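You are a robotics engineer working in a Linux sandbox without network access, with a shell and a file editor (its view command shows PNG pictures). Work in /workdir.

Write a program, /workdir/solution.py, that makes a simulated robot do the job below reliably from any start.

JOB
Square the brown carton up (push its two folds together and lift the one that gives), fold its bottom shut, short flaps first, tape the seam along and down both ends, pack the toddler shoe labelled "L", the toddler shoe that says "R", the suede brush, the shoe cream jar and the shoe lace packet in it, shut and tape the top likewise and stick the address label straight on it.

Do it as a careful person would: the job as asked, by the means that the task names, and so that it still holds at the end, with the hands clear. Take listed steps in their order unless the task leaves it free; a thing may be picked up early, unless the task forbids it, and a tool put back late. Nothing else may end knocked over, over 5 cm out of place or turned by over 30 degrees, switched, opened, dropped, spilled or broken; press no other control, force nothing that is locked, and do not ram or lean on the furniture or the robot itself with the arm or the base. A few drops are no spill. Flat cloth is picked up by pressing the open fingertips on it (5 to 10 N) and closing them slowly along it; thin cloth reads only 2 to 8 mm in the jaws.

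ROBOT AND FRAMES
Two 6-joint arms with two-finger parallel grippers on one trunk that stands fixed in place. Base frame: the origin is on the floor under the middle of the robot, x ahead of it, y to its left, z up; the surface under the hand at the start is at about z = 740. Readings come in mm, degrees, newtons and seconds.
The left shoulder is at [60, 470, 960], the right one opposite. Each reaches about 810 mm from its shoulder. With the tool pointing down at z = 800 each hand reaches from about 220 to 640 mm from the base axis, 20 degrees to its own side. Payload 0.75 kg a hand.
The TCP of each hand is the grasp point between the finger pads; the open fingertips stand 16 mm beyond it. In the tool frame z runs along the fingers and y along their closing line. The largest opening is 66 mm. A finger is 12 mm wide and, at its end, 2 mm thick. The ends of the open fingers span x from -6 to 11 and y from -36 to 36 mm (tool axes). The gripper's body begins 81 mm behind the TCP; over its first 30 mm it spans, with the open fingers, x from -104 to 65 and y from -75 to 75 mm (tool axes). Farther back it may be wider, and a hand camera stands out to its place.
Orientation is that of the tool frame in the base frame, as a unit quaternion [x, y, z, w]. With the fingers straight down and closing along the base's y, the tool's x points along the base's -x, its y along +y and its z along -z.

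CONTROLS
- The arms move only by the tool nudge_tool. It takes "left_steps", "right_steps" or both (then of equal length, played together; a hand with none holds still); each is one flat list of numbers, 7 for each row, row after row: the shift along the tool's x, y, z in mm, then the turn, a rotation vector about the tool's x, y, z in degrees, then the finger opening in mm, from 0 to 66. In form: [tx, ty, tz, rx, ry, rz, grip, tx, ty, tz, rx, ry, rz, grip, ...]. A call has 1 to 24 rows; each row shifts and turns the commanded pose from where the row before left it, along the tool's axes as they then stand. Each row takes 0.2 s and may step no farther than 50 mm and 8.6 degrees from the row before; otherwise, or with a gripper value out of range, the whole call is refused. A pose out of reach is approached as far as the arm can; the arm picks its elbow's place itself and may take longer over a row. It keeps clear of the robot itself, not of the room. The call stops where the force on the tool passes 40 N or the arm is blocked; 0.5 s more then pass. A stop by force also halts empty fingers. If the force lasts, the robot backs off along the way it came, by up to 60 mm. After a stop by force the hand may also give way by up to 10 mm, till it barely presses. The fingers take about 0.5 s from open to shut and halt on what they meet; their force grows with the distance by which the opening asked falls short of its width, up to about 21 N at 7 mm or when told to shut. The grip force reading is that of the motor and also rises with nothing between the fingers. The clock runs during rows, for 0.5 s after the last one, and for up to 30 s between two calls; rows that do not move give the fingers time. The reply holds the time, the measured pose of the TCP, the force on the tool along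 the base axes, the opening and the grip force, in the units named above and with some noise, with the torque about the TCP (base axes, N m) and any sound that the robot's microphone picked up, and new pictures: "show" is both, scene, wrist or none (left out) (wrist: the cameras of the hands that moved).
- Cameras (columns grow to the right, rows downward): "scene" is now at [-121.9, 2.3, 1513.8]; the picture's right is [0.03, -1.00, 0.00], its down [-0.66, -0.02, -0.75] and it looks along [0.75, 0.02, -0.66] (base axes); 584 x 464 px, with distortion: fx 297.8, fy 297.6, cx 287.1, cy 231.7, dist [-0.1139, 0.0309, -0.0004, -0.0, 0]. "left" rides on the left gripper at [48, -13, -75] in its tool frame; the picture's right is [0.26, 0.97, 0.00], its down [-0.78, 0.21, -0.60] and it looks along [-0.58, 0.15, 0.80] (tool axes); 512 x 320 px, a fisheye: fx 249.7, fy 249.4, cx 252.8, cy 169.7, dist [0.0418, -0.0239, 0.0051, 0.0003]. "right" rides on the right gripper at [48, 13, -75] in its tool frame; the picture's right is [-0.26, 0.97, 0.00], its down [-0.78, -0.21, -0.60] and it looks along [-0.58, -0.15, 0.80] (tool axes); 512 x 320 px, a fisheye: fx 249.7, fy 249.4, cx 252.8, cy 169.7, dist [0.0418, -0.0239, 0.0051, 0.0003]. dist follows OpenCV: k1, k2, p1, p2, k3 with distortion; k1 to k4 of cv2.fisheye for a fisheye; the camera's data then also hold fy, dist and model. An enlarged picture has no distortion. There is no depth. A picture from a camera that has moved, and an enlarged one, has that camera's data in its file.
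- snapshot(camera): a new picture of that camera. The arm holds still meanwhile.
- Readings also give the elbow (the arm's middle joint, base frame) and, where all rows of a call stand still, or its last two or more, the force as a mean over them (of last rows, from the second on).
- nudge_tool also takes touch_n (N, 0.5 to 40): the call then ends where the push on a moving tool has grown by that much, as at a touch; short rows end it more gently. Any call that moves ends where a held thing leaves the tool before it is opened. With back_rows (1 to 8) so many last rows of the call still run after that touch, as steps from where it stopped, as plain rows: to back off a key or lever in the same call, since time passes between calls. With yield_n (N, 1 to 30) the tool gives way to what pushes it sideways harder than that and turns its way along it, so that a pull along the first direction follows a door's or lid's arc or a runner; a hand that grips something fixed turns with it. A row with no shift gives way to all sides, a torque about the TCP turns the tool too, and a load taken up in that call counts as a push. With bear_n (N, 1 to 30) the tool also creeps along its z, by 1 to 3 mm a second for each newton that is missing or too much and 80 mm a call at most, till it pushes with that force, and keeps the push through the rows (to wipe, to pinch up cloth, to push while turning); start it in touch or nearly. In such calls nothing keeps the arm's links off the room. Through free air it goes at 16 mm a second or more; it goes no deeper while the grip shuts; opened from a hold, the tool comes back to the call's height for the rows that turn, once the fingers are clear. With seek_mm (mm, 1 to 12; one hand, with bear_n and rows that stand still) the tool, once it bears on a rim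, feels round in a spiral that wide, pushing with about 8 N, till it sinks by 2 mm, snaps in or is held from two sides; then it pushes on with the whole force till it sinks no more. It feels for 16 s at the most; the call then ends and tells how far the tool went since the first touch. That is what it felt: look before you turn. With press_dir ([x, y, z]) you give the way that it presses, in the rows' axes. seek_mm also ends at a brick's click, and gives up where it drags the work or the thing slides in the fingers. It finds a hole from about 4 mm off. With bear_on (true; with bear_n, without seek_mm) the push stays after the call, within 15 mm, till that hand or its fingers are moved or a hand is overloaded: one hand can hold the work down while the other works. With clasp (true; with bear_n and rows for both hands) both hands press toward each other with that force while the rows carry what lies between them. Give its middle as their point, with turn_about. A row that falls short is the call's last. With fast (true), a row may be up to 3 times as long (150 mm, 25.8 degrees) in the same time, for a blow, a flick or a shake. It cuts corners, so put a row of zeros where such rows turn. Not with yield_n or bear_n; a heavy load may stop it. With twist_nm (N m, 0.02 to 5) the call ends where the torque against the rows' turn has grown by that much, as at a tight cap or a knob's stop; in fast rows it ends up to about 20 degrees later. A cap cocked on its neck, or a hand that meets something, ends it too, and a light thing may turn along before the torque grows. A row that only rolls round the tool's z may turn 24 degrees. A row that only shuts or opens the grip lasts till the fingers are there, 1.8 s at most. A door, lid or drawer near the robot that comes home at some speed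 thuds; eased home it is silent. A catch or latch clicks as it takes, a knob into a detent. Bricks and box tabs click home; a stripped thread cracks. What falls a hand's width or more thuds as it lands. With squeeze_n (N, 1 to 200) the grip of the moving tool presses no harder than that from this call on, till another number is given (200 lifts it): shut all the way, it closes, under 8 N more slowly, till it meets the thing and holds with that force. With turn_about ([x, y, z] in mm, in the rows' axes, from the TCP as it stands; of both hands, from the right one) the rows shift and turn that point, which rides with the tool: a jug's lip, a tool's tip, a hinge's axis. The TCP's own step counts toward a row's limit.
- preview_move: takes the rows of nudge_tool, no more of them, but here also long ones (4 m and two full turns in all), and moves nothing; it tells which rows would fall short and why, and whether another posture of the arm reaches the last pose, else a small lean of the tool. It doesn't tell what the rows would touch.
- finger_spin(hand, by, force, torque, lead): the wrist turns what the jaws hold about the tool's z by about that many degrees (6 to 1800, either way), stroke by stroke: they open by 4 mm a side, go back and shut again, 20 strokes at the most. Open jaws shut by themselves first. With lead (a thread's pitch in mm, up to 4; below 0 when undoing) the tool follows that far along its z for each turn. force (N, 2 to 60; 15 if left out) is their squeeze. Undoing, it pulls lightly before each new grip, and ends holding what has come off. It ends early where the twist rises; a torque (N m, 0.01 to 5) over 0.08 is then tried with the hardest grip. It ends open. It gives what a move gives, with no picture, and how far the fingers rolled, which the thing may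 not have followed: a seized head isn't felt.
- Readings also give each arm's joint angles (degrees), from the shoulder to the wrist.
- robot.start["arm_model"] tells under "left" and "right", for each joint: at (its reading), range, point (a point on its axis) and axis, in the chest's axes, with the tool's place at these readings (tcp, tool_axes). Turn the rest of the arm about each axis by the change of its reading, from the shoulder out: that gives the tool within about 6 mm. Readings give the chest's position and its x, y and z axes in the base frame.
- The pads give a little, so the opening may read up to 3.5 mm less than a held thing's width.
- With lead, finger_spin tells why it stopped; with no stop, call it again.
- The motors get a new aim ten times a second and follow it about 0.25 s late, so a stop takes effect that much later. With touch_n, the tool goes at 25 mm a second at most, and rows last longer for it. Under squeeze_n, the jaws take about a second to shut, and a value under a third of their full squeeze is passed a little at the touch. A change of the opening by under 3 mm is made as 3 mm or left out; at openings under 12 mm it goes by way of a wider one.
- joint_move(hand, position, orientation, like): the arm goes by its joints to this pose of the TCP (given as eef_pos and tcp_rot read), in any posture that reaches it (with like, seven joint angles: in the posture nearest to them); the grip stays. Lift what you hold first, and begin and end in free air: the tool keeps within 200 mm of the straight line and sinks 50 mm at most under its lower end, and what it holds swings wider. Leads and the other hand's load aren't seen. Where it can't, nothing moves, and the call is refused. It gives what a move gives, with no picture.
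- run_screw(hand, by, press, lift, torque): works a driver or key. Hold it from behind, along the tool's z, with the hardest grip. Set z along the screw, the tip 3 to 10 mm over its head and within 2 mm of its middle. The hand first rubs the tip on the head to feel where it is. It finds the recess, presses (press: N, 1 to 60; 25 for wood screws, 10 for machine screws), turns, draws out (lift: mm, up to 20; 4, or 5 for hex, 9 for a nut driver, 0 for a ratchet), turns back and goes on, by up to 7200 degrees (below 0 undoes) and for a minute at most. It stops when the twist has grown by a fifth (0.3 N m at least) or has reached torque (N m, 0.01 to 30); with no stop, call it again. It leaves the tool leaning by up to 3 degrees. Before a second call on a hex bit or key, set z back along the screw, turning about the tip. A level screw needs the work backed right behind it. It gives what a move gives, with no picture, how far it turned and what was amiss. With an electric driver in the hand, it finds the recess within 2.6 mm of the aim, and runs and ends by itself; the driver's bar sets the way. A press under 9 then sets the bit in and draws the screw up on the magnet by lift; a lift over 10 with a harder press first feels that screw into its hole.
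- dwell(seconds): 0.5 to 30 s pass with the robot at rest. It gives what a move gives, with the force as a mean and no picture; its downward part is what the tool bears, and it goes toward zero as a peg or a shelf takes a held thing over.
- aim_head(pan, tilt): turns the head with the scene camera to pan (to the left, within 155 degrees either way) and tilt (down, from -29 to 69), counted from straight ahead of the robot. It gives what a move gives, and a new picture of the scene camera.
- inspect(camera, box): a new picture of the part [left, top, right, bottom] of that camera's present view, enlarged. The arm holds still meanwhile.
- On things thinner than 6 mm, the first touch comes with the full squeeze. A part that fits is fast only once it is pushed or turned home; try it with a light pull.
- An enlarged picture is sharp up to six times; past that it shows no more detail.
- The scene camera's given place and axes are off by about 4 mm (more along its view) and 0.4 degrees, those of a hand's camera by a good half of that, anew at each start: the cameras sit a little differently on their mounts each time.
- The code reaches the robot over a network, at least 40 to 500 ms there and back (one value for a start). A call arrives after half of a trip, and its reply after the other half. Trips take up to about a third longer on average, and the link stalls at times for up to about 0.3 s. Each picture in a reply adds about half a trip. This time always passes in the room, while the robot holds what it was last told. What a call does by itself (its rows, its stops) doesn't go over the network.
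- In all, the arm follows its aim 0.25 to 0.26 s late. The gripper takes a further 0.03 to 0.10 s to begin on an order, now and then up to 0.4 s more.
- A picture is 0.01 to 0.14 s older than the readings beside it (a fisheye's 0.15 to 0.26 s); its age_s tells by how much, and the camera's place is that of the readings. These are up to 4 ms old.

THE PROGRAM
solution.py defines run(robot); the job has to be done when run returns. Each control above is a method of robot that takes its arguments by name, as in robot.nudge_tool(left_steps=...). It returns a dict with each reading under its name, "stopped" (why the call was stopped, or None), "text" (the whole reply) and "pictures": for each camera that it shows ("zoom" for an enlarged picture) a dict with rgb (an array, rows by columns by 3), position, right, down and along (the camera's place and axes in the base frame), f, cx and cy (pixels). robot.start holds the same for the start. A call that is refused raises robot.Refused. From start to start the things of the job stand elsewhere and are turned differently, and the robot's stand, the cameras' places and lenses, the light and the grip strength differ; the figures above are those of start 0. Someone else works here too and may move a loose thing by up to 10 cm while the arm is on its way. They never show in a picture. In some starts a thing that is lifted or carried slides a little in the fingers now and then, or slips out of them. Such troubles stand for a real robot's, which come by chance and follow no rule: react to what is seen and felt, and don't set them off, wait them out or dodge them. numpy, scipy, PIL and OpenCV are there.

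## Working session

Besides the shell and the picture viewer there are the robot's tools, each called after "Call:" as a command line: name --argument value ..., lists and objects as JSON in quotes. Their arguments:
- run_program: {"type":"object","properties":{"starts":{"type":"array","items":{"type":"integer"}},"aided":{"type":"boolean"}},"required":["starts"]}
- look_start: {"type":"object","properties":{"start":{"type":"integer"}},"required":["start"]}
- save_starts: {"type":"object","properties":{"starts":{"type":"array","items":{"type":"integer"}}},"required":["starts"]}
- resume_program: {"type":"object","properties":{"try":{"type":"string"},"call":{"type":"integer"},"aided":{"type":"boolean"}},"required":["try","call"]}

Start 0 reads:
time_s: 0.0
left_eef_pos: [348.3, 361.7, 996.1]
left_tcp_rot: [0.001, 1.0, 0.002, -0.004]
left_contact_force: [0.6, 0.0, -0.1]
left_wrist_torque: [-0.05, 0.01, 0.02]
left_gripper_width: 65.9
left_gripper_force: 0.1
left_joint angles: [20.6, -7.9, 0.0, 111.3, 0.0, 77.1, 20.4]
left_elbow: [77.0, 464.0, 1265.2]
right_eef_pos: [289.9, -6.4, 1040.3]
right_tcp_rot: [-0.001, 1.0, -0.007, -0.003]
right_contact_force: [0.5, -1.8, -1.7]
right_wrist_torque: [0.03, -0.02, 0.03]
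right_gripper_width: 65.9
right_gripper_force: 0.1
right_joint angles: [63.6, 37.9, 0.0, 36.6, 0.0, 106.4, 63.5]
right_elbow: [162.9, -263.0, 1159.9]
chest position: [0.1, 0.0, 959.9]
chest axes: [[1.0, 0.0, 0.0], [0.0, 1.0, 0.0], [0.0, 0.0, 1.0]]
head pan, tilt: [1.6, 41.1]
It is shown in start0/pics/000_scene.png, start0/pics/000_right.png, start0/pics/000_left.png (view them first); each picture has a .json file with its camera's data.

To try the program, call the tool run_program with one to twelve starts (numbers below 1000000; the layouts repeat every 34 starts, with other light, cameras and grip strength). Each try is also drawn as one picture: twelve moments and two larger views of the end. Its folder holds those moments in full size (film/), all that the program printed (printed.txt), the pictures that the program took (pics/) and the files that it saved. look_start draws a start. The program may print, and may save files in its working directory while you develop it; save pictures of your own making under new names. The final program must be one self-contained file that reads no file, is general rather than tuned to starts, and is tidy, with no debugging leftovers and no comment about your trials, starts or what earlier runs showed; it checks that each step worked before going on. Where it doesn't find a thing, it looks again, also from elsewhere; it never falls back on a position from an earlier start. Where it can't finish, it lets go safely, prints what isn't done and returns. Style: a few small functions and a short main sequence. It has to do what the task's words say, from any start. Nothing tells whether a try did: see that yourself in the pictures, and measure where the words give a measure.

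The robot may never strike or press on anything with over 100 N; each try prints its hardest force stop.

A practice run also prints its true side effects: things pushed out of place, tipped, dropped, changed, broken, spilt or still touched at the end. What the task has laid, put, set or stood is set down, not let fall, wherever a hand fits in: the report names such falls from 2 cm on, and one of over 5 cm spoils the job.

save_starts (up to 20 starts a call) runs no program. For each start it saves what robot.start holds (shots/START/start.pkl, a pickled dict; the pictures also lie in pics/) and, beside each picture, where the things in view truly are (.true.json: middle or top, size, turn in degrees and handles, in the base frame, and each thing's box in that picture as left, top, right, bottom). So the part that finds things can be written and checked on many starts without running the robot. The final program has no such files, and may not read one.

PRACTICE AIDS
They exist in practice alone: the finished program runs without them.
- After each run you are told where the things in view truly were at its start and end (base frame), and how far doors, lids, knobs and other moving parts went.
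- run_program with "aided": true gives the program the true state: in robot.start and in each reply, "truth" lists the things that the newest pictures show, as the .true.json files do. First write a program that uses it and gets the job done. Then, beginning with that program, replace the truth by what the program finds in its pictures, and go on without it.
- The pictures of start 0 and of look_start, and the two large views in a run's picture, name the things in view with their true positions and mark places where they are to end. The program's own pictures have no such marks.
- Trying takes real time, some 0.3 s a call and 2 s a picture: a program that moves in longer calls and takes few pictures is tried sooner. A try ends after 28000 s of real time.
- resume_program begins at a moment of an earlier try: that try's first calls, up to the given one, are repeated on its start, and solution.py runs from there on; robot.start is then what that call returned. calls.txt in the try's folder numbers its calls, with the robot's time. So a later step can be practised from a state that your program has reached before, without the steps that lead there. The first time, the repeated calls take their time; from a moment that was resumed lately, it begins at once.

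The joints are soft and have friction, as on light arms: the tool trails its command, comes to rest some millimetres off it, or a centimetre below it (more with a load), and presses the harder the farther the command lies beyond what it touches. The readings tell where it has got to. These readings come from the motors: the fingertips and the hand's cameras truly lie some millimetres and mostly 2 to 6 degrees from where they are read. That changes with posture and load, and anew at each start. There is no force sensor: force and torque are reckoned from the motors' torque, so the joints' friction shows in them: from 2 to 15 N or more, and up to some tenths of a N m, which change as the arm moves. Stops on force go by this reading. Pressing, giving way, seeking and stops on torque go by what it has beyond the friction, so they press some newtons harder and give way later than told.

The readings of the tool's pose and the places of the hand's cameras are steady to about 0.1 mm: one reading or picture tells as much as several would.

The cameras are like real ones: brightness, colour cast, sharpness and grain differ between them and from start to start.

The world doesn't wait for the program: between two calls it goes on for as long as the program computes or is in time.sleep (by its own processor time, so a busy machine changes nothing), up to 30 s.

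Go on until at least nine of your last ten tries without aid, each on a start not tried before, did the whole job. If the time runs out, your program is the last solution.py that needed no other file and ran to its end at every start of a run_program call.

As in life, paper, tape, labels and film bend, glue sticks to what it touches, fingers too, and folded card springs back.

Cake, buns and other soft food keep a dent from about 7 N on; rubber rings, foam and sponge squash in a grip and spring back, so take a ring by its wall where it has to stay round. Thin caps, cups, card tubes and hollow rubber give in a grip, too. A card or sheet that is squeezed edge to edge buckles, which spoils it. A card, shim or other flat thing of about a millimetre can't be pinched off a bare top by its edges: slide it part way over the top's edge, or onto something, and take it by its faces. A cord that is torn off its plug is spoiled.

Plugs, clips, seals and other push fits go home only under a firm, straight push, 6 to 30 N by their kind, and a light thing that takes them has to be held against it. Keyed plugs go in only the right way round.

```bash
cd /workdir; ls -laR . | head -50; cat start0/pics/*.json; nproc; free -g; python3 -V
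```

```text
.:
total 16
drwxr-xr-x  4 agent agent 4096 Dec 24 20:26 .
drwxr-xr-x 22 root  root  4096 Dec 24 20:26 ..
drwxr-xr-x  2 agent agent 4096 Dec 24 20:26 pics
drwxr-xr-x  3 agent agent 4096 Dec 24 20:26 start0

./pics:
total 8
drwxr-xr-x 2 agent agent 4096 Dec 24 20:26 .
drwxr-xr-x 4 agent agent 4096 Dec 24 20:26 ..

./start0:
total 12
drwxr-xr-x 3 agent agent 4096 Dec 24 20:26 .
drwxr-xr-x 4 agent agent 4096 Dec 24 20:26 ..
drwxr-xr-x 2 agent agent 4096 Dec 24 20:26 pics

./start0/pics:
total 880
drwxr-xr-x 2 agent agent   4096 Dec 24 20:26 .
drwxr-xr-x 3 agent agent   4096 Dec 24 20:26 ..
-rw-r--r-- 1 agent agent    270 Jan  1  1970 000_left.json
-rw-r--r-- 1 agent agent 218057 Jan  1  1970 000_left.png
-rw-r--r-- 1 agent agent    271 Jan  1  1970 000_right.json
-rw-r--r-- 1 agent agent 244883 Jan  1  1970 000_right.png
-rw-r--r-- 1 agent agent    272 Jan  1  1970 000_scene.json
-rw-r--r-- 1 agent agent 412987 Jan  1  1970 000_scene.png
{"position": [300.8, 349.4, 1071.6], "right": [-0.2547, 0.967, 0.0043], "down": [0.7808, 0.203, 0.5909], "along": [0.5705, 0.1538, -0.8068], "f": 249.7, "cx": 252.8, "cy": 169.7, "fy": 249.4, "dist": [0.0418, -0.0239, 0.0051, 0.0003], "model": "fisheye", "age_s": 0.201}{"position": [242.8, 7.3, 1116.2], "right": [0.2545, 0.9669, -0.0146], "down": [0.7795, -0.1961, 0.5949], "along": [0.5724, -0.1628, -0.8036], "f": 249.7, "cx": 252.8, "cy": 169.7, "fy": 249.4, "dist": [0.0418, -0.0239, 0.0051, 0.0003], "model": "fisheye", "age_s": 0.19}{"position": [-121.9, 2.3, 1513.8], "right": [0.0271, -0.9996, 0.0], "down": [-0.6571, -0.0178, -0.7536], "along": [0.7534, 0.0204, -0.6573], "f": 297.8, "cx": 287.1, "cy": 231.7, "fy": 297.6, "dist": [-0.1139, 0.0309, -0.0004, -0.0, 0], "model": "radial", "age_s": 0.048}2
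               total        used        free      shared  buff/cache   available
Mem:               3           0           3           0           0           3
Swap:              0           0           0
Python 3.13.15
```

View /workdir/start0/pics/000_scene.png

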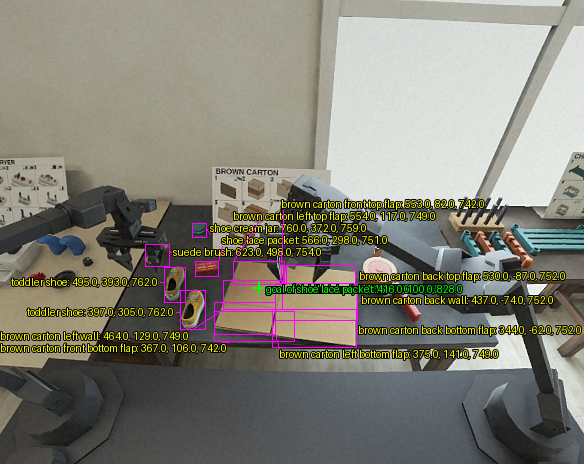

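View /workdir/start0/pics/000_right.png

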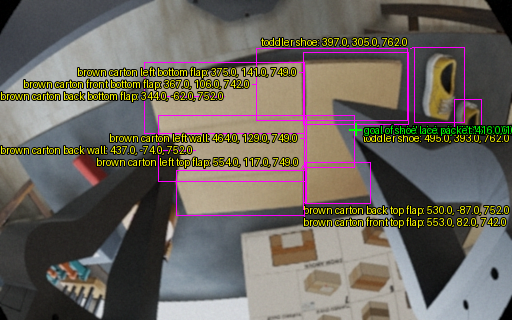

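View /workdir/start0/pics/000_left.png

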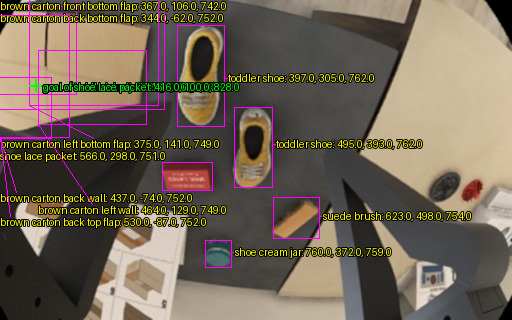

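Call:
save_starts --starts '[0,1,2,3,4,5,6,7,8,9,10,11,12,13,14,15,16,17,18,19]'

```text
shots/0: start.pkl, pics/000_scene.true.json, pics/000_right.true.json, pics/000_left.true.json
shots/1: start.pkl, pics/000_scene.true.json, pics/000_right.true.json, pics/000_left.true.json
shots/2: start.pkl, pics/000_scene.true.json, pics/000_right.true.json, pics/000_left.true.json
shots/3: start.pkl, pics/000_scene.true.json, pics/000_right.true.json, pics/000_left.true.json
shots/4: start.pkl, pics/000_scene.true.json, pics/000_right.true.json, pics/000_left.true.json
shots/5: start.pkl, pics/000_scene.true.json, pics/000_right.true.json, pics/000_left.true.json
shots/6: start.pkl, pics/000_scene.true.json, pics/000_right.true.json, pics/000_left.true.json
shots/7: start.pkl, pics/000_scene.true.json, pics/000_right.true.json, pics/000_left.true.json
shots/8: start.pkl, pics/000_scene.true.json, pics/000_right.true.json, pics/000_left.true.json
shots/9: start.pkl, pics/000_scene.true.json, pics/000_right.true.json, pics/000_left.true.json
shots/10: start.pkl, pics/000_scene.true.json, pics/000_right.true.json, pics/000_left.true.json
shots/11: start.pkl, pics/000_scene.true.json, pics/000_right.true.json, pics/000_left.true.json
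shots/12: start.pkl, pics/000_scene.true.json, pics/000_right.true.json, pics/000_left.true.json
shots/13: start.pkl, pics/000_scene.true.json, pics/000_right.true.json, pics/000_left.true.json
shots/14: start.pkl, pics/000_scene.true.json, pics/000_right.true.json, pics/000_left.true.json
shots/15: start.pkl, pics/000_scene.true.json, pics/000_right.true.json, pics/000_left.true.json
shots/16: start.pkl, pics/000_scene.true.json, pics/000_right.true.json, pics/000_left.true.json
shots/17: start.pkl, pics/000_scene.true.json, pics/000_right.true.json, pics/000_left.true.json
shots/18: start.pkl, pics/000_scene.true.json, pics/000_right.true.json, pics/000_left.true.json
shots/19: start.pkl, pics/000_scene.true.json, pics/000_right.true.json, pics/000_left.true.json
```

Call:
look_start --start 1

```text
time_s: 0.0
left_eef_pos: [369.0, 308.5, 1010.7]
left_tcp_rot: [0.001, 1.0, 0.003, -0.004]
left_contact_force: [-0.8, 0.2, -0.1]
left_wrist_torque: [0.01, -0.02, 0.01]
left_gripper_width: 66.1
left_gripper_force: 0.1
left_joint angles: [27.6, -0.9, 0.0, 100.6, 0.0, 80.8, 27.5]
left_elbow: [109.1, 444.9, 1261.1]
right_eef_pos: [286.1, -49.3, 1063.3]
right_tcp_rot: [-0.001, 1.0, -0.005, -0.003]
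right_contact_force: [-0.3, -1.0, 0.1]
right_wrist_torque: [0.0, 0.01, 0.01]
right_gripper_width: 66.1
right_gripper_force: 0.1
right_joint angles: [61.7, 26.2, 0.0, 52.2, 0.0, 102.2, 61.6]
right_elbow: [147.9, -306.1, 1203.1]
chest position: [-0.2, -0.0, 959.9]
chest axes: [[1.0, 0.0, 0.0], [0.0, 1.0, 0.0], [0.0, 0.0, 1.0]]
head pan, tilt: [-8.9, 62.0]
pictures: runs/002_start1/pics/000_scene.png, runs/002_start1/pics/000_right.png, runs/002_start1/pics/000_left.png
```

```bash
cd /workdir; ls -R shots/0 runs; cat shots/0/pics/000_scene.true.json; echo; python3 -c "
import pickle
d=pickle.load(open('shots/0/start.pkl','rb'))
for k,v in d.items():
    if k=='pictures':
        for c,p in v.items(): print(c,{a:(b if a!='rgb' else b.shape) for a,b in p.items()})
    else: print(k,':',v)
"; pip list 2>/dev/null
```

```text
runs:
002_start1

runs/002_start1:
pics

runs/002_start1/pics:
000_left.json
000_left.png
000_right.json
000_right.png
000_scene.json
000_scene.png

shots/0:
pics
start.pkl

shots/0/pics:
000_left.json
000_left.png
000_left.true.json
000_right.json
000_right.png
000_right.true.json
000_scene.json
000_scene.png
000_scene.true.json
{"time_s": 0.0, "things": [{"name": "toddler shoe", "centre": [495.0, 393.0, 762.0], "size": [130.0, 56.0, 44.0], "yaw": 10.0, "tilt": 0, "foot_top_z": [740.0, 784.0], "box": [164, 267, 185, 302]}, {"name": "brown carton inside", "top": [416.0, 100.0, 828.0], "size": [228.0, 158.0], "yaw": -98.0}, {"name": "toddler shoe", "centre": [397.0, 305.0, 762.0], "size": [130.0, 56.0, 44.0], "yaw": -2.0, "tilt": 0, "foot_top_z": [740.0, 784.0], "box": [180, 290, 205, 329]}, {"name": "suede brush", "centre": [623.0, 498.0, 754.0], "size": [95.0, 34.0, 28.0], "yaw": 156.0, "tilt": 0, "foot_top_z": [740.0, 768.0], "box": [145, 244, 169, 266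]}, {"name": "shoe cream jar", "centre": [760.0, 372.0, 759.0], "size": [52.0, 52.0, 38.0], "yaw": 80.0, "tilt": 0, "foot_top_z": [740.0, 778.0], "box": [192, 223, 206, 237]}, {"name": "shoe lace packet", "centre": [566.0, 298.0, 751.0], "size": [75.0, 40.0, 22.0], "yaw": -78.0, "tilt": 0, "foot_top_z": [740.0, 762.0], "box": [195, 261, 218, 276]}, {"name": "brown carton back bottom flap", "centre": [344.0, -62.0, 752.0], "handles": [[305.0, -96.0, 752.0]], "moves": "turns", "axis": [-0.13, -0.99, 0.0], "pivot": [387.0, -68.0, 752.0], "now": 0.0, "shut_open": [90.0, 0.0], "box": [272, 309, 356, 347]}, {"name": "brown carton front bottom flap", "centre": [367.0, 106.0, 742.0], "handles": [[337.0, 150.0, 742.0]], "moves": "turns", "axis": [0.13, 0.99, 0.0], "pivot": [410.0, 101.0, 742.0], "now": 0.0, "shut_open": [90.0, 0.0], "box": [214, 311, 294, 341]}, {"name": "brown carton left bottom flap", "centre": [375.0, 141.0, 749.0], "handles": [[337.0, 118.0, 750.0]], "moves": "turns", "axis": [-0.13, -0.99, 0.03], "pivot": [418.0, 135.0, 749.0], "now": 0.0, "shut_open": [90.0, 0.0], "box": [214, 302, 275, 334]}, {"name": "brown carton back wall", "centre": [437.0, -74.0, 752.0], "moves": "turns", "axis": [-0.99, 0.13, 0.0], "pivot": [422.0, -193.0, 750.0], "now": 178.0, "shut_open": [90.0, 0.0], "box": [275, 283, 357, 320]}, {"name": "brown carton left wall", "centre": [464.0, 129.0, 749.0], "moves": "turns", "axis": [-0.99, 0.13, 0.0], "pivot": [453.0, 44.0, 750.0], "now": 2.0, "shut_open": [90.0, 0.0], "box": [223, 280, 282, 309]}, {"name": "brown carton back top flap", "centre": [530.0, -87.0, 752.0], "handles": [[565.0, -91.0, 752.0]], "moves": "turns", "axis": [0.13, 0.99, 0.0], "pivot": [488.0, -81.0, 752.0], "now": 0.0, "shut_open": [90.0, 0.0], "box": [283, 265, 355,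 293]}, {"name": "brown carton left top flap", "centre": [554.0, 117.0, 749.0], "handles": [[588.0, 112.0, 749.0]], "moves": "turns", "axis": [0.13, 0.99, -0.03], "pivot": [511.0, 123.0, 749.0], "now": 0.0, "shut_open": [90.0, 0.0], "box": [233, 261, 284, 284]}, {"name": "brown carton front top flap", "centre": [553.0, 82.0, 742.0], "handles": [[587.0, 77.0, 742.0]], "moves": "turns", "axis": [-0.13, -0.99, 0.0], "pivot": [510.0, 87.0, 742.0], "now": 0.0, "shut_open": [90.0, 0.0], "box": [281, 266, 286, 284]}]}
stopped : None
text : time_s: 0.0
left_eef_pos: [348.3, 361.7, 996.1]
left_tcp_rot: [0.001, 1.0, 0.002, -0.004]
left_contact_force: [0.6, 0.0, -0.1]
left_wrist_torque: [-0.05, 0.01, 0.02]
left_gripper_width: 65.9
left_gripper_force: 0.1
left_joint angles: [20.6, -7.9, 0.0, 111.3, 0.0, 77.1, 20.4]
left_elbow: [77.0, 464.0, 1265.2]
right_eef_pos: [289.9, -6.4, 1040.3]
right_tcp_rot: [-0.001, 1.0, -0.007, -0.003]
right_contact_force: [0.5, -1.8, -1.7]
right_wrist_torque: [0.03, -0.02, 0.03]
right_gripper_width: 65.9
right_gripper_force: 0.1
right_joint angles: [63.6, 37.9, 0.0, 36.6, 0.0, 106.4, 63.5]
right_elbow: [162.9, -263.0, 1159.9]
chest position: [0.1, 0.0, 959.9]
chest axes: [[1.0, 0.0, 0.0], [0.0, 1.0, 0.0], [0.0, 0.0, 1.0]]
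head pan, tilt: [1.6, 41.1]
time_s : 0.0
left_eef_pos : [348.3, 361.7, 996.1]
left_tcp_rot : [0.001, 1.0, 0.002, -0.004]
left_contact_force : [0.6, 0.0, -0.1]
left_wrist_torque : [-0.05, 0.01, 0.02]
left_gripper_width : 65.9
left_gripper_force : 0.1
left_joint angles : [20.6, -7.9, 0.0, 111.3, 0.0, 77.1, 20.4]
left_elbow : [77.0, 464.0, 1265.2]
right_eef_pos : [289.9, -6.4, 1040.3]
right_tcp_rot : [-0.001, 1.0, -0.007, -0.003]
right_contact_force : [0.5, -1.8, -1.7]
right_wrist_torque : [0.03, -0.02, 0.03]
right_gripper_width : 65.9
right_gripper_force : 0.1
right_joint angles : [63.6, 37.9, 0.0, 36.6, 0.0, 106.4, 63.5]
right_elbow : [162.9, -263.0, 1159.9]
chest position : [0.1, 0.0, 959.9]
chest axes : [[1.0, 0.0, 0.0], [0.0, 1.0, 0.0], [0.0, 0.0, 1.0]]
head pan, tilt : [1.6, 41.1]
scene {'position': array([-121.9,    2.3, 1513.8]), 'right': array([ 0.0271, -0.9996,  0.    ]), 'down': array([-0.6571, -0.0178, -0.7536]), 'along': array([ 0.7534,  0.0204, -0.6573]), 'f': 297.8, 'cx': 287.1, 'cy': 231.7, 'fy': 297.6, 'dist': array([-0.1139,  0.0309, -0.0004, -0.    ,  0.    ]), 'model': 'radial', 'age_s': 0.048, 'rgb': (464, 584, 3)}
right {'position': array([ 242.8,    7.3, 1116.2]), 'right': array([ 0.2545,  0.9669, -0.0146]), 'down': array([ 0.7795, -0.1961,  0.5949]), 'along': array([ 0.5724, -0.1628, -0.8036]), 'f': 249.7, 'cx': 252.8, 'cy': 169.7, 'fy': 249.4, 'dist': array([ 0.0418, -0.0239,  0.0051,  0.0003]), 'model': 'fisheye', 'age_s': 0.19, 'rgb': (320, 512, 3)}
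left {'position': array([ 300.8,  349.4, 1071.6]), 'right': array([-0.2547,  0.967 ,  0.0043]), 'down': array([0.7808, 0.203 , 0.5909]), 'along': array([ 0.5705,  0.1538, -0.8068]), 'f': 249.7, 'cx': 252.8, 'cy': 169.7, 'fy': 249.4, 'dist': array([ 0.0418, -0.0239,  0.0051,  0.0003]), 'model': 'fisheye', 'age_s': 0.201, 'rgb': (320, 512, 3)}
arm_model : {'left': {'at': [20.59, -7.86, 0.0, 111.27, 0.02, 77.11, 20.44], 'range': [[-175.0, 175.0], [-104.0, 70.0], [0.0, 0.0], [2.0, 178.0], [-175.0, 175.0], [-105.0, 126.0], [-175.0, 175.0]], 'point': [[60.0, 470.0, -48.0], [60.0, 470.0, 0.0], [60.0, 470.0, 0.0], [76.8, 463.7, 305.3], [258.9, 395.3, 258.9], [350.0, 361.0, 235.7], [349.1, 361.3, 131.0]], 'axis': [[0.0, 0.0, -1.0], [0.3517, 0.9361, 0.0], [0.0, 0.0, 0.0], [0.3517, 0.9361, 0.0], [-0.9106, 0.3421, 0.232], [0.3517, 0.9361, -0.0003], [0.0087, -0.0029, 1.0]], 'slides': [False, False, False, False, False, False, False], 'tcp': [348.3, 361.6, 36.0], 'tool_axes': [[-1.0, 0.0019, 0.0079], [0.0019, 1.0, 0.0029], [-0.0079, 0.0029, -1.0]]}, 'right': {'at': [63.64, 37.94, 0.0, 36.57, -0.01, 106.35, 63.53], 'range': [[-175.0, 175.0], [-104.0, 70.0], [0.0, 0.0], [2.0, 178.0], [-175.0, 175.0], [-105.0, 126.0], [-175.0, 175.0]], 'point': [[60.0, -470.0, -48.1], [60.0, -470.0, 0.0], [60.0, -470.0, 0.0], [162.8, -262.7, 200.0], [248.3, -90.0, 253.4], [291.1, -3.6, 280.2], [290.5, -5.0, 175.4]], 'axis': [[0.0, 0.0, 1.0], [-0.896, 0.4441, 0.0], [0.0, 0.0, 0.0], [-0.896, 0.4441, 0.0], [0.4279, 0.8634, 0.2672], [-0.896, 0.4441, -0.0001], [-0.0065, -0.0134, -0.9999]], 'slides': [False, False, False, False, False, False, False], 'tcp': [289.9, -6.3, 80.4], 'tool_axes': [[-1.0, -0.001, 0.0057], [-0.0011, 0.9999, -0.0133], [-0.0057, -0.0134, -0.9999]]}}
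```

View /workdir/runs/002_start1/pics/000_scene.png

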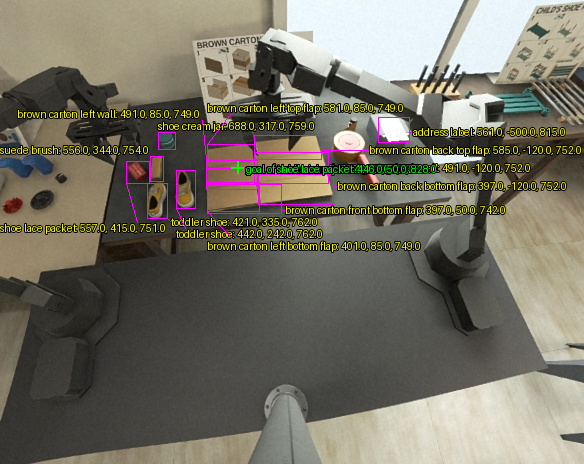

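```bash
cd /workdir; python3 -c "
import json,glob,pickle
for s in range(20):
    seen={}
    for c in ['scene','left','right']:
        d=json.load(open(f'shots/{s}/pics/000_{c}.true.json'))
        for t in d['things']:
            k=(t['name'],tuple(t.get('centre',t.get('top'))))
            seen[k]=t
    st=pickle.load(open(f'shots/{s}/start.pkl','rb'))
    print('---',s, st['left_eef_pos'],st['right_eef_pos'],st['head pan, tilt'],st['chest position'], st['arm_model']['left']['point'][1], st['pictures']['scene']['position'])
    for k,t in sorted(seen.items()):
        if 'flap' in k[0] or 'wall' in k[0]: continue
        print('  ',t['name'],k[1],t.get('size'),t.get('yaw'),t.get('tilt'),t.get('foot_top_z'))
"
```

```text
--- 0 [348.3, 361.7, 996.1] [289.9, -6.4, 1040.3] [1.6, 41.1] [0.1, 0.0, 959.9] [60.0, 470.0, 0.0] [-121.9    2.3 1513.8]
   brown carton inside (416.0, 100.0, 828.0) [228.0, 158.0] -98.0 None None
   shoe cream jar (760.0, 372.0, 759.0) [52.0, 52.0, 38.0] 80.0 0 [740.0, 778.0]
   shoe lace packet (566.0, 298.0, 751.0) [75.0, 40.0, 22.0] -78.0 0 [740.0, 762.0]
   suede brush (623.0, 498.0, 754.0) [95.0, 34.0, 28.0] 156.0 0 [740.0, 768.0]
   toddler shoe (397.0, 305.0, 762.0) [130.0, 56.0, 44.0] -2.0 0 [740.0, 784.0]
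   toddler shoe (495.0, 393.0, 762.0) [130.0, 56.0, 44.0] 10.0 0 [740.0, 784.0]
--- 1 [369.0, 308.5, 1010.7] [286.1, -49.3, 1063.3] [-8.9, 62.0] [-0.2, -0.0, 959.9] [60.0, 470.0, 0.0] [-142.9  -10.1 1486.2]
   address label (561.0, -500.0, 815.0) [76.0, 114.0, 0.0] -90.0 0 [814.0, 816.0]
   brown carton (491.0, 50.0, 742.0) [240.0, 101.0, 4.0] -90.0 0 [740.0, 743.0]
   brown carton inside (446.0, 50.0, 828.0) [228.0, 158.0] -90.0 None None
   shoe cream jar (688.0, 317.0, 759.0) [52.0, 52.0, 38.0] -165.0 0 [740.0, 778.0]
   shoe lace packet (557.0, 415.0, 751.0) [75.0, 40.0, 22.0] 34.0 0 [740.0, 762.0]
   suede brush (556.0, 344.0, 754.0) [95.0, 34.0, 28.0] 0.0 0 [740.0, 768.0]
   toddler shoe (421.0, 335.0, 762.0) [130.0, 56.0, 44.0] 0.0 0 [740.0, 784.0]
   toddler shoe (442.0, 242.0, 762.0) [130.0, 56.0, 44.0] -177.0 0 [740.0, 784.0]
--- 2 [320.1, 338.8, 1075.5] [286.5, -45.5, 1075.8] [2.2, 53.9] [0.0, -0.0, 959.9] [60.0, 470.0, 0.0] [-133.2    2.8 1496. ]
   address label (431.0, -477.0, 815.0) [76.0, 114.0, 0.0] -77.0 0 [814.0, 816.0]
   brown carton (345.0, 90.0, 742.0) [240.0, 101.0, 4.0] -76.0 0 [740.0, 743.0]
   brown carton inside (302.0, 79.0, 828.0) [228.0, 158.0] -76.0 None None
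   shoe cream jar (507.0, 426.0, 759.0) [52.0, 52.0, 38.0] 123.0 0 [740.0, 778.0]
   shoe lace packet (598.0, 303.0, 751.0) [75.0, 40.0, 22.0] 82.0 0 [740.0, 762.0]
   suede brush (561.0, 193.0, 754.0) [95.0, 34.0, 28.0] 132.0 0 [740.0, 768.0]
   toddler shoe (340.0, 291.0, 762.0) [130.0, 56.0, 44.0] -21.0 0 [740.0, 784.0]
   toddler shoe (372.0, 405.0, 762.0) [130.0, 56.0, 44.0] -15.0 0 [740.0, 784.0]
--- 3 [357.3, 217.7, 1032.8] [343.1, -86.3, 978.9] [2.6, 44.1] [0.0, 0.1, 960.0] [60.0, 470.0, 0.0] [-124.2    3.7 1509.5]
   address label (584.0, -511.0, 815.0) [76.0, 114.0, 0.0] -126.0 0 [814.0, 816.0]
   brown carton (425.0, 62.0, 742.0) [240.0, 101.0, 4.0] -85.0 0 [740.0, 743.0]
   brown carton inside (381.0, 58.0, 828.0) [228.0, 158.0] -85.0 None None
   shoe cream jar (646.0, 190.0, 759.0) [52.0, 52.0, 38.0] 45.0 0 [740.0, 778.0]
   shoe lace packet (730.0, 298.0, 751.0) [75.0, 40.0, 22.0] -54.0 0 [740.0, 762.0]
   suede brush (543.0, 228.0, 754.0) [95.0, 34.0, 28.0] 167.0 0 [740.0, 768.0]
   toddler shoe (398.0, 285.0, 762.0) [130.0, 56.0, 44.0] -4.0 0 [740.0, 784.0]
   toddler shoe (529.0, 390.0, 762.0) [130.0, 56.0, 44.0] -32.0 0 [740.0, 784.0]
--- 4 [331.7, 255.2, 1083.1] [284.7, -55.1, 1066.8] [-1.8, 45.8] [-0.0, 0.0, 960.1] [60.0, 470.0, 0.0] [-125.5   -2.6 1507.1]
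   address label (438.0, -505.0, 815.0) [76.0, 114.0, 0.0] -74.0 0 [814.0, 816.0]
   brown carton (379.0, 73.0, 742.0) [240.0, 101.0, 4.0] -84.0 0 [740.0, 743.0]
   brown carton inside (335.0, 69.0, 828.0) [228.0, 158.0] -84.0 None None
   shoe cream jar (568.0, 185.0, 759.0) [52.0, 52.0, 38.0] 160.0 0 [740.0, 778.0]
   shoe lace packet (672.0, 327.0, 751.0) [75.0, 40.0, 22.0] 176.0 0 [740.0, 762.0]
   suede brush (537.0, 288.0, 754.0) [95.0, 34.0, 28.0] -42.0 0 [740.0, 768.0]
   toddler shoe (357.0, 272.0, 762.0) [130.0, 56.0, 44.0] 12.0 0 [740.0, 784.0]
   toddler shoe (437.0, 442.0, 762.0) [130.0, 56.0, 44.0] 31.0 0 [740.0, 784.0]
--- 5 [339.8, 398.1, 1073.1] [288.4, 22.4, 983.3] [10.7, 47.5] [0.1, -0.1, 959.8] [60.0, 470.0, 0.0] [-128.3   14.8 1504.7]
   address label (511.0, -350.0, 815.0) [76.0, 114.0, 0.0] -90.0 0 [814.0, 816.0]
   brown carton inside (396.0, 200.0, 828.0) [228.0, 158.0] -90.0 None None
   red tape gun (455.0, -198.0, 769.0) [307.0, 125.0, 58.0] 5.0 0 [740.0, 798.0]
   shoe cream jar (494.0, 570.0, 759.0) [52.0, 52.0, 38.0] 88.0 0 [740.0, 778.0]
   shoe lace packet (649.0, 442.0, 751.0) [75.0, 40.0, 22.0] -176.0 0 [740.0, 762.0]
   suede brush (619.0, 366.0, 754.0) [95.0, 34.0, 28.0] -153.0 0 [740.0, 768.0]
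   toddler shoe (371.0, 485.0, 762.0) [130.0, 56.0, 44.0] 0.0 0 [740.0, 784.0]
   toddler shoe (508.0, 403.0, 762.0) [130.0, 56.0, 44.0] 88.0 0 [740.0, 784.0]
--- 6 [399.8, 270.2, 998.4] [277.8, -81.0, 1066.0] [2.4, 57.3] [-0.1, -0.1, 960.0] [60.0, 470.0, 0.0] [-136.7    2.9 1491.8]
   address label (557.0, -560.0, 815.0) [76.0, 114.0, 0.0] -104.0 0 [814.0, 816.0]
   brown carton (395.0, 34.0, 742.0) [240.0, 101.0, 4.0] -105.0 0 [740.0, 743.0]
   brown carton inside (352.0, 46.0, 828.0) [228.0, 158.0] -105.0 None None
   shoe cream jar (409.0, 382.0, 759.0) [52.0, 52.0, 38.0] -106.0 0 [740.0, 778.0]
   shoe lace packet (690.0, 264.0, 751.0) [75.0, 40.0, 22.0] 150.0 0 [740.0, 762.0]
   suede brush (564.0, 72.0, 754.0) [95.0, 34.0, 28.0] 70.0 0 [740.0, 768.0]
   toddler shoe (336.0, 232.0, 762.0) [130.0, 56.0, 44.0] -6.0 0 [740.0, 784.0]
   toddler shoe (511.0, 263.0, 762.0) [130.0, 56.0, 44.0] 8.0 0 [740.0, 784.0]
--- 7 [368.7, 400.6, 984.5] [353.3, 8.0, 952.8] [3.2, 42.4] [-0.1, -0.0, 960.0] [60.0, 470.0, 0.0] [-122.9    4.7 1512. ]
   address label (511.0, -350.0, 815.0) [76.0, 114.0, 0.0] -90.0 0 [814.0, 816.0]
   brown carton (441.0, 200.0, 742.0) [240.0, 101.0, 4.0] -90.0 0 [740.0, 743.0]
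   brown carton inside (396.0, 200.0, 828.0) [228.0, 158.0] -90.0 None None
   red tape gun (455.0, -198.0, 769.0) [307.0, 125.0, 58.0] 5.0 0 [740.0, 798.0]
   shoe cream jar (595.0, 498.0, 759.0) [52.0, 52.0, 38.0] -172.0 0 [740.0, 778.0]
   shoe lace packet (680.0, 501.0, 751.0) [75.0, 40.0, 22.0] -179.0 0 [740.0, 762.0]
   suede brush (506.0, 379.0, 754.0) [95.0, 34.0, 28.0] -109.0 0 [740.0, 768.0]
   toddler shoe (330.0, 391.0, 762.0) [130.0, 56.0, 44.0] -23.0 0 [740.0, 784.0]
   toddler shoe (371.0, 485.0, 762.0) [130.0, 56.0, 44.0] 0.0 0 [740.0, 784.0]
--- 8 [403.6, 431.5, 1021.3] [353.0, -18.4, 952.9] [7.5, 55.1] [0.0, 0.1, 960.1] [60.0, 470.0, 0.0] [-134.9    9.4 1494.5]
   address label (561.0, -400.0, 815.0) [76.0, 114.0, 0.0] -90.0 0 [814.0, 816.0]
   brown carton (491.0, 150.0, 742.0) [240.0, 101.0, 4.0] -90.0 0 [740.0, 743.0]
   brown carton inside (446.0, 150.0, 828.0) [228.0, 158.0] -90.0 None None
   red tape gun (505.0, -248.0, 769.0) [307.0, 125.0, 58.0] 5.0 0 [740.0, 798.0]
   shoe cream jar (709.0, 463.0, 759.0) [52.0, 52.0, 38.0] 49.0 0 [740.0, 778.0]
   shoe lace packet (643.0, 372.0, 751.0) [75.0, 40.0, 22.0] 168.0 0 [740.0, 762.0]
   suede brush (459.0, 537.0, 754.0) [95.0, 34.0, 28.0] -103.0 0 [740.0, 768.0]
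   toddler shoe (421.0, 345.0, 762.0) [130.0, 56.0, 44.0] 0.0 0 [740.0, 784.0]
   toddler shoe (421.0, 435.0, 762.0) [130.0, 56.0, 44.0] 0.0 0 [740.0, 784.0]
--- 9 [321.7, 342.8, 1033.7] [289.8, -4.4, 1046.8] [-3.0, 61.5] [0.2, 0.1, 959.8] [60.0, 470.0, 0.0] [-141.6   -3.5 1486.8]
   address label (561.0, -400.0, 815.0) [76.0, 114.0, 0.0] -90.0 0 [814.0, 816.0]
   brown carton inside (446.0, 150.0, 828.0) [228.0, 158.0] -90.0 None None
   red tape gun (505.0, -248.0, 769.0) [307.0, 125.0, 58.0] 5.0 0 [740.0, 798.0]
   shoe cream jar (395.0, 525.0, 759.0) [52.0, 52.0, 38.0] -80.0 0 [740.0, 778.0]
   shoe lace packet (614.0, 521.0, 751.0) [75.0, 40.0, 22.0] -98.0 0 [740.0, 762.0]
   suede brush (604.0, 336.0, 754.0) [95.0, 34.0, 28.0] 19.0 0 [740.0, 768.0]
   toddler shoe (421.0, 345.0, 762.0) [130.0, 56.0, 44.0] 0.0 0 [740.0, 784.0]
   toddler shoe (421.0, 435.0, 762.0) [130.0, 56.0, 44.0] 0.0 0 [740.0, 784.0]
--- 10 [371.4, 193.8, 1016.9] [278.7, -80.2, 1076.8] [-10.9, 58.8] [-0.0, 0.1, 960.0] [60.0, 470.0, 0.0] [-139.6  -13.  1490. ]
   address label (511.0, -550.0, 815.0) [76.0, 114.0, 0.0] -90.0 0 [814.0, 816.0]
   brown carton (441.0, 0.0, 742.0) [240.0, 101.0, 4.0] -90.0 0 [740.0, 743.0]
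   brown carton inside (396.0, 0.0, 828.0) [228.0, 158.0] -90.0 None None
   shoe cream jar (675.0, 202.0, 759.0) [52.0, 52.0, 38.0] -39.0 0 [740.0, 778.0]
   shoe lace packet (554.0, 365.0, 751.0) [75.0, 40.0, 22.0] -57.0 0 [740.0, 762.0]
   suede brush (623.0, 100.0, 754.0) [95.0, 34.0, 28.0] 63.0 0 [740.0, 768.0]
   toddler shoe (371.0, 195.0, 762.0) [130.0, 56.0, 44.0] 0.0 0 [740.0, 784.0]
   toddler shoe (371.0, 285.0, 762.0) [130.0, 56.0, 44.0] 0.0 0 [740.0, 784.0]
--- 11 [436.5, 376.1, 1050.2] [288.4, 18.2, 953.5] [7.8, 43.1] [0.1, -0.3, 959.9] [60.0, 470.0, 0.0] [-124.1   11.3 1511. ]
   address label (561.0, -400.0, 815.0) [76.0, 114.0, 0.0] -90.0 0 [814.0, 816.0]
   brown carton (491.0, 150.0, 742.0) [240.0, 101.0, 4.0] -90.0 0 [740.0, 743.0]
   brown carton inside (446.0, 150.0, 828.0) [228.0, 158.0] -90.0 None None
   shoe cream jar (717.0, 429.0, 759.0) [52.0, 52.0, 38.0] -109.0 0 [740.0, 778.0]
   shoe lace packet (546.0, 458.0, 751.0) [75.0, 40.0, 22.0] 126.0 0 [740.0, 762.0]
   suede brush (641.0, 346.0, 754.0) [95.0, 34.0, 28.0] -95.0 0 [740.0, 768.0]
   toddler shoe (421.0, 435.0, 762.0) [130.0, 56.0, 44.0] 0.0 0 [740.0, 784.0]
   toddler shoe (628.0, 525.0, 762.0) [130.0, 56.0, 44.0] 92.0 0 [740.0, 784.0]
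--- 12 [352.8, 375.4, 1036.9] [348.1, -64.7, 995.6] [1.1, 43.6] [-0.1, 0.0, 959.9] [60.0, 470.0, 0.0] [-123.7    1.7 1510.2]
   address label (511.0, -450.0, 815.0) [76.0, 114.0, 0.0] -90.0 0 [814.0, 816.0]
   brown carton (441.0, 100.0, 742.0) [240.0, 101.0, 4.0] -90.0 0 [740.0, 743.0]
   brown carton inside (396.0, 100.0, 828.0) [228.0, 158.0] -90.0 None None
   red tape gun (455.0, -298.0, 769.0) [307.0, 125.0, 58.0] 5.0 0 [740.0, 798.0]
   shoe cream jar (558.0, 453.0, 759.0) [52.0, 52.0, 38.0] -73.0 0 [740.0, 778.0]
   shoe lace packet (606.0, 263.0, 751.0) [75.0, 40.0, 22.0] -88.0 0 [740.0, 762.0]
   suede brush (504.0, 267.0, 754.0) [95.0, 34.0, 28.0] -34.0 0 [740.0, 768.0]
   toddler shoe (371.0, 385.0, 762.0) [130.0, 56.0, 44.0] 0.0 0 [740.0, 784.0]
   toddler shoe (669.0, 396.0, 762.0) [130.0, 56.0, 44.0] -71.0 0 [740.0, 784.0]
--- 13 [372.0, 457.6, 979.8] [287.0, 32.3, 952.5] [2.5, 58.6] [-0.0, 0.1, 960.1] [60.0, 470.0, 0.0] [-138.2    3.  1490.2]
   address label (511.0, -400.0, 815.0) [76.0, 114.0, 0.0] -90.0 0 [814.0, 816.0]
   brown carton (441.0, 150.0, 742.0) [240.0, 101.0, 4.0] -90.0 0 [740.0, 743.0]
   brown carton inside (396.0, 150.0, 828.0) [228.0, 158.0] -90.0 None None
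   shoe cream jar (493.0, 466.0, 759.0) [52.0, 52.0, 38.0] 170.0 0 [740.0, 778.0]
   shoe lace packet (631.0, 392.0, 751.0) [75.0, 40.0, 22.0] 68.0 0 [740.0, 762.0]
   suede brush (600.0, 522.0, 754.0) [95.0, 34.0, 28.0] -69.0 0 [740.0, 768.0]
   toddler shoe (371.0, 345.0, 762.0) [130.0, 56.0, 44.0] 0.0 0 [740.0, 784.0]
   toddler shoe (371.0, 435.0, 762.0) [130.0, 56.0, 44.0] 0.0 0 [740.0, 784.0]
--- 14 [310.1, 325.5, 1075.8] [353.1, 9.7, 952.6] [-2.0, 58.8] [0.1, -0.0, 960.1] [60.0, 470.0, 0.0] [-138.4   -2.5 1490. ]
   address label (511.0, -450.0, 815.0) [76.0, 114.0, 0.0] -90.0 0 [814.0, 816.0]
   brown carton inside (396.0, 100.0, 828.0) [228.0, 158.0] -90.0 None None
   red tape gun (455.0, -298.0, 769.0) [307.0, 125.0, 58.0] 5.0 0 [740.0, 798.0]
   shoe cream jar (418.0, 470.0, 759.0) [52.0, 52.0, 38.0] -177.0 0 [740.0, 778.0]
   shoe lace packet (545.0, 447.0, 751.0) [75.0, 40.0, 22.0] -123.0 0 [740.0, 762.0]
   suede brush (663.0, 342.0, 754.0) [95.0, 34.0, 28.0] -45.0 0 [740.0, 768.0]
   toddler shoe (371.0, 385.0, 762.0) [130.0, 56.0, 44.0] 0.0 0 [740.0, 784.0]
   toddler shoe (524.0, 276.0, 762.0) [130.0, 56.0, 44.0] 19.0 0 [740.0, 784.0]
--- 15 [416.4, 346.2, 1014.6] [352.5, -30.1, 999.0] [-0.9, 45.0] [0.0, -0.0, 960.0] [60.0, 470.0, 0.0] [-1.2490e+02 -1.2000e+00  1.5081e+03]
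   address label (551.0, -480.0, 815.0) [76.0, 114.0, 0.0] -88.0 0 [814.0, 816.0]
   brown carton (421.0, 76.0, 742.0) [240.0, 101.0, 4.0] -75.0 0 [740.0, 743.0]
   brown carton inside (378.0, 64.0, 828.0) [228.0, 158.0] -75.0 None None
   shoe cream jar (618.0, 338.0, 759.0) [52.0, 52.0, 38.0] -11.0 0 [740.0, 778.0]
   shoe lace packet (612.0, 243.0, 751.0) [75.0, 40.0, 22.0] -119.0 0 [740.0, 762.0]
   suede brush (308.0, 328.0, 754.0) [95.0, 34.0, 28.0] -126.0 0 [740.0, 768.0]
   toddler shoe (429.0, 449.0, 762.0) [130.0, 56.0, 44.0] -6.0 0 [740.0, 784.0]
   toddler shoe (454.0, 350.0, 762.0) [130.0, 56.0, 44.0] -2.0 0 [740.0, 784.0]
--- 16 [388.0, 314.4, 1055.0] [349.3, -56.1, 989.0] [1.1, 44.5] [0.1, 0.2, 960.2] [60.0, 470.0, 0.0] [-124.4    1.7 1509. ]
   address label (558.0, -518.0, 815.0) [76.0, 114.0, 0.0] -120.0 0 [814.0, 816.0]
   brown carton (389.0, 16.0, 742.0) [240.0, 101.0, 4.0] -92.0 0 [740.0, 743.0]
   brown carton inside (344.0, 18.0, 828.0) [228.0, 158.0] -92.0 None None
   shoe cream jar (645.0, 308.0, 759.0) [52.0, 52.0, 38.0] -124.0 0 [740.0, 778.0]
   shoe lace packet (527.0, 397.0, 751.0) [75.0, 40.0, 22.0] 84.0 0 [740.0, 762.0]
   suede brush (559.0, 191.0, 754.0) [95.0, 34.0, 28.0] -104.0 0 [740.0, 768.0]
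   toddler shoe (383.0, 211.0, 762.0) [130.0, 56.0, 44.0] 157.0 0 [740.0, 784.0]
   toddler shoe (383.0, 346.0, 762.0) [130.0, 56.0, 44.0] -19.0 0 [740.0, 784.0]
--- 17 [366.7, 446.8, 1003.8] [351.6, -39.5, 1004.7] [3.6, 37.6] [0.1, -0.1, 959.9] [60.0, 470.0, 0.0] [-119.6    5.5 1519.2]
   address label (565.0, -377.0, 815.0) [76.0, 114.0, 0.0] -82.0 0 [814.0, 816.0]
   brown carton (487.0, 167.0, 742.0) [240.0, 101.0, 4.0] -83.0 0 [740.0, 743.0]
   brown carton inside (442.0, 162.0, 828.0) [228.0, 158.0] -83.0 None None
   red tape gun (587.0, -212.0, 769.0) [307.0, 125.0, 58.0] -2.0 0 [740.0, 798.0]
   shoe cream jar (647.0, 489.0, 759.0) [52.0, 52.0, 38.0] 27.0 0 [740.0, 778.0]
   shoe lace packet (510.0, 348.0, 751.0) [75.0, 40.0, 22.0] -4.0 0 [740.0, 762.0]
   suede brush (712.0, 225.0, 754.0) [95.0, 34.0, 28.0] -114.0 0 [740.0, 768.0]
   toddler shoe (471.0, 487.0, 762.0) [130.0, 56.0, 44.0] -13.0 0 [740.0, 784.0]
   toddler shoe (789.0, 499.0, 762.0) [130.0, 56.0, 44.0] -165.0 0 [740.0, 784.0]
--- 18 [354.3, 222.8, 1055.6] [276.1, -88.5, 1076.1] [-7.1, 59.1] [0.1, 0.0, 960.0] [60.0, 470.0, 0.0] [-138.1   -8.6 1487.6]
   address label (444.0, -560.0, 815.0) [76.0, 114.0, 0.0] -98.0 0 [814.0, 816.0]
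   brown carton inside (400.0, 16.0, 828.0) [228.0, 158.0] -101.0 None None
   shoe cream jar (483.0, 209.0, 759.0) [52.0, 52.0, 38.0] -144.0 0 [740.0, 778.0]
   shoe lace packet (584.0, 358.0, 751.0) [75.0, 40.0, 22.0] 87.0 0 [740.0, 762.0]
   suede brush (655.0, 150.0, 754.0) [95.0, 34.0, 28.0] 149.0 0 [740.0, 768.0]
   toddler shoe (316.0, 316.0, 762.0) [130.0, 56.0, 44.0] 21.0 0 [740.0, 784.0]
   toddler shoe (344.0, 214.0, 762.0) [130.0, 56.0, 44.0] -2.0 0 [740.0, 784.0]
--- 19 [308.1, 175.0, 1075.2] [280.8, -71.8, 1075.5] [-8.8, 57.3] [-0.1, -0.0, 960.1] [60.0, 470.0, 0.0] [-137.4  -10.8 1491.8]
   address label (414.0, -578.0, 815.0) [76.0, 114.0, 0.0] -99.0 0 [814.0, 816.0]
   brown carton inside (386.0, -3.0, 828.0) [228.0, 158.0] -100.0 None None
   shoe cream jar (625.0, 339.0, 759.0) [52.0, 52.0, 38.0] 15.0 0 [740.0, 778.0]
   shoe lace packet (547.0, 274.0, 751.0) [75.0, 40.0, 22.0] -93.0 0 [740.0, 762.0]
   suede brush (627.0, 211.0, 754.0) [95.0, 34.0, 28.0] -73.0 0 [740.0, 768.0]
   toddler shoe (350.0, 192.0, 762.0) [130.0, 56.0, 44.0] -10.0 0 [740.0, 784.0]
   toddler shoe (366.0, 306.0, 762.0) [130.0, 56.0, 44.0] -3.0 0 [740.0, 784.0]
```

Call:
save_starts --starts '[20,21,22,23,24,25,26,27,28,29,30,31,32,33]'

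```text
shots/20: start.pkl, pics/000_scene.true.json, pics/000_right.true.json, pics/000_left.true.json
shots/21: start.pkl, pics/000_scene.true.json, pics/000_right.true.json, pics/000_left.true.json
shots/22: start.pkl, pics/000_scene.true.json, pics/000_right.true.json, pics/000_left.true.json
shots/23: start.pkl, pics/000_scene.true.json, pics/000_right.true.json, pics/000_left.true.json
shots/24: start.pkl, pics/000_scene.true.json, pics/000_right.true.json, pics/000_left.true.json
shots/25: start.pkl, pics/000_scene.true.json, pics/000_right.true.json, pics/000_left.true.json
shots/26: start.pkl, pics/000_scene.true.json, pics/000_right.true.json, pics/000_left.true.json
shots/27: start.pkl, pics/000_scene.true.json, pics/000_right.true.json, pics/000_left.true.json
shots/28: start.pkl, pics/000_scene.true.json, pics/000_right.true.json, pics/000_left.true.json
shots/29: start.pkl, pics/000_scene.true.json, pics/000_right.true.json, pics/000_left.true.json
shots/30: start.pkl, pics/000_scene.true.json, pics/000_right.true.json, pics/000_left.true.json
shots/31: start.pkl, pics/000_scene.true.json, pics/000_right.true.json, pics/000_left.true.json
shots/32: start.pkl, pics/000_scene.true.json, pics/000_right.true.json, pics/000_left.true.json
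shots/33: start.pkl, pics/000_scene.true.json, pics/000_right.true.json, pics/000_left.true.json
```

```bash
cd /workdir; cat > solution.py <<'EOF'
import numpy as np, json
from scipy.spatial.transform import Rotation as R
def run(robot):
    s=robot.start
    print([m for m in dir(robot) if not m.startswith('_')])
    r=robot.joint_move(hand='right',position=[250,-620,1100],orientation=[0,1,0,0])
    print(r['text'])
    r=robot.joint_move(hand='left',position=[250,680,1100],orientation=[0,1,0,0])
    print(r['text'])
    r=robot.aim_head(pan=0,tilt=48)
    print(r['text'])
    print(json.dumps(r.get('truth')))
    for box in ([150,100,330,240],[180,110,280,190],[290,200,430,330],[330,200,430,280],[310,260,410,340],[380,180,480,260],[80,200,230,330],[150,200,330,330]):
        r=robot.inspect(camera='scene',box=box)
        p=r['pictures']['zoom']
        print({k:(v if k!='rgb' else v.shape) for k,v in p.items()})
EOF
```

```text
(no output)
```

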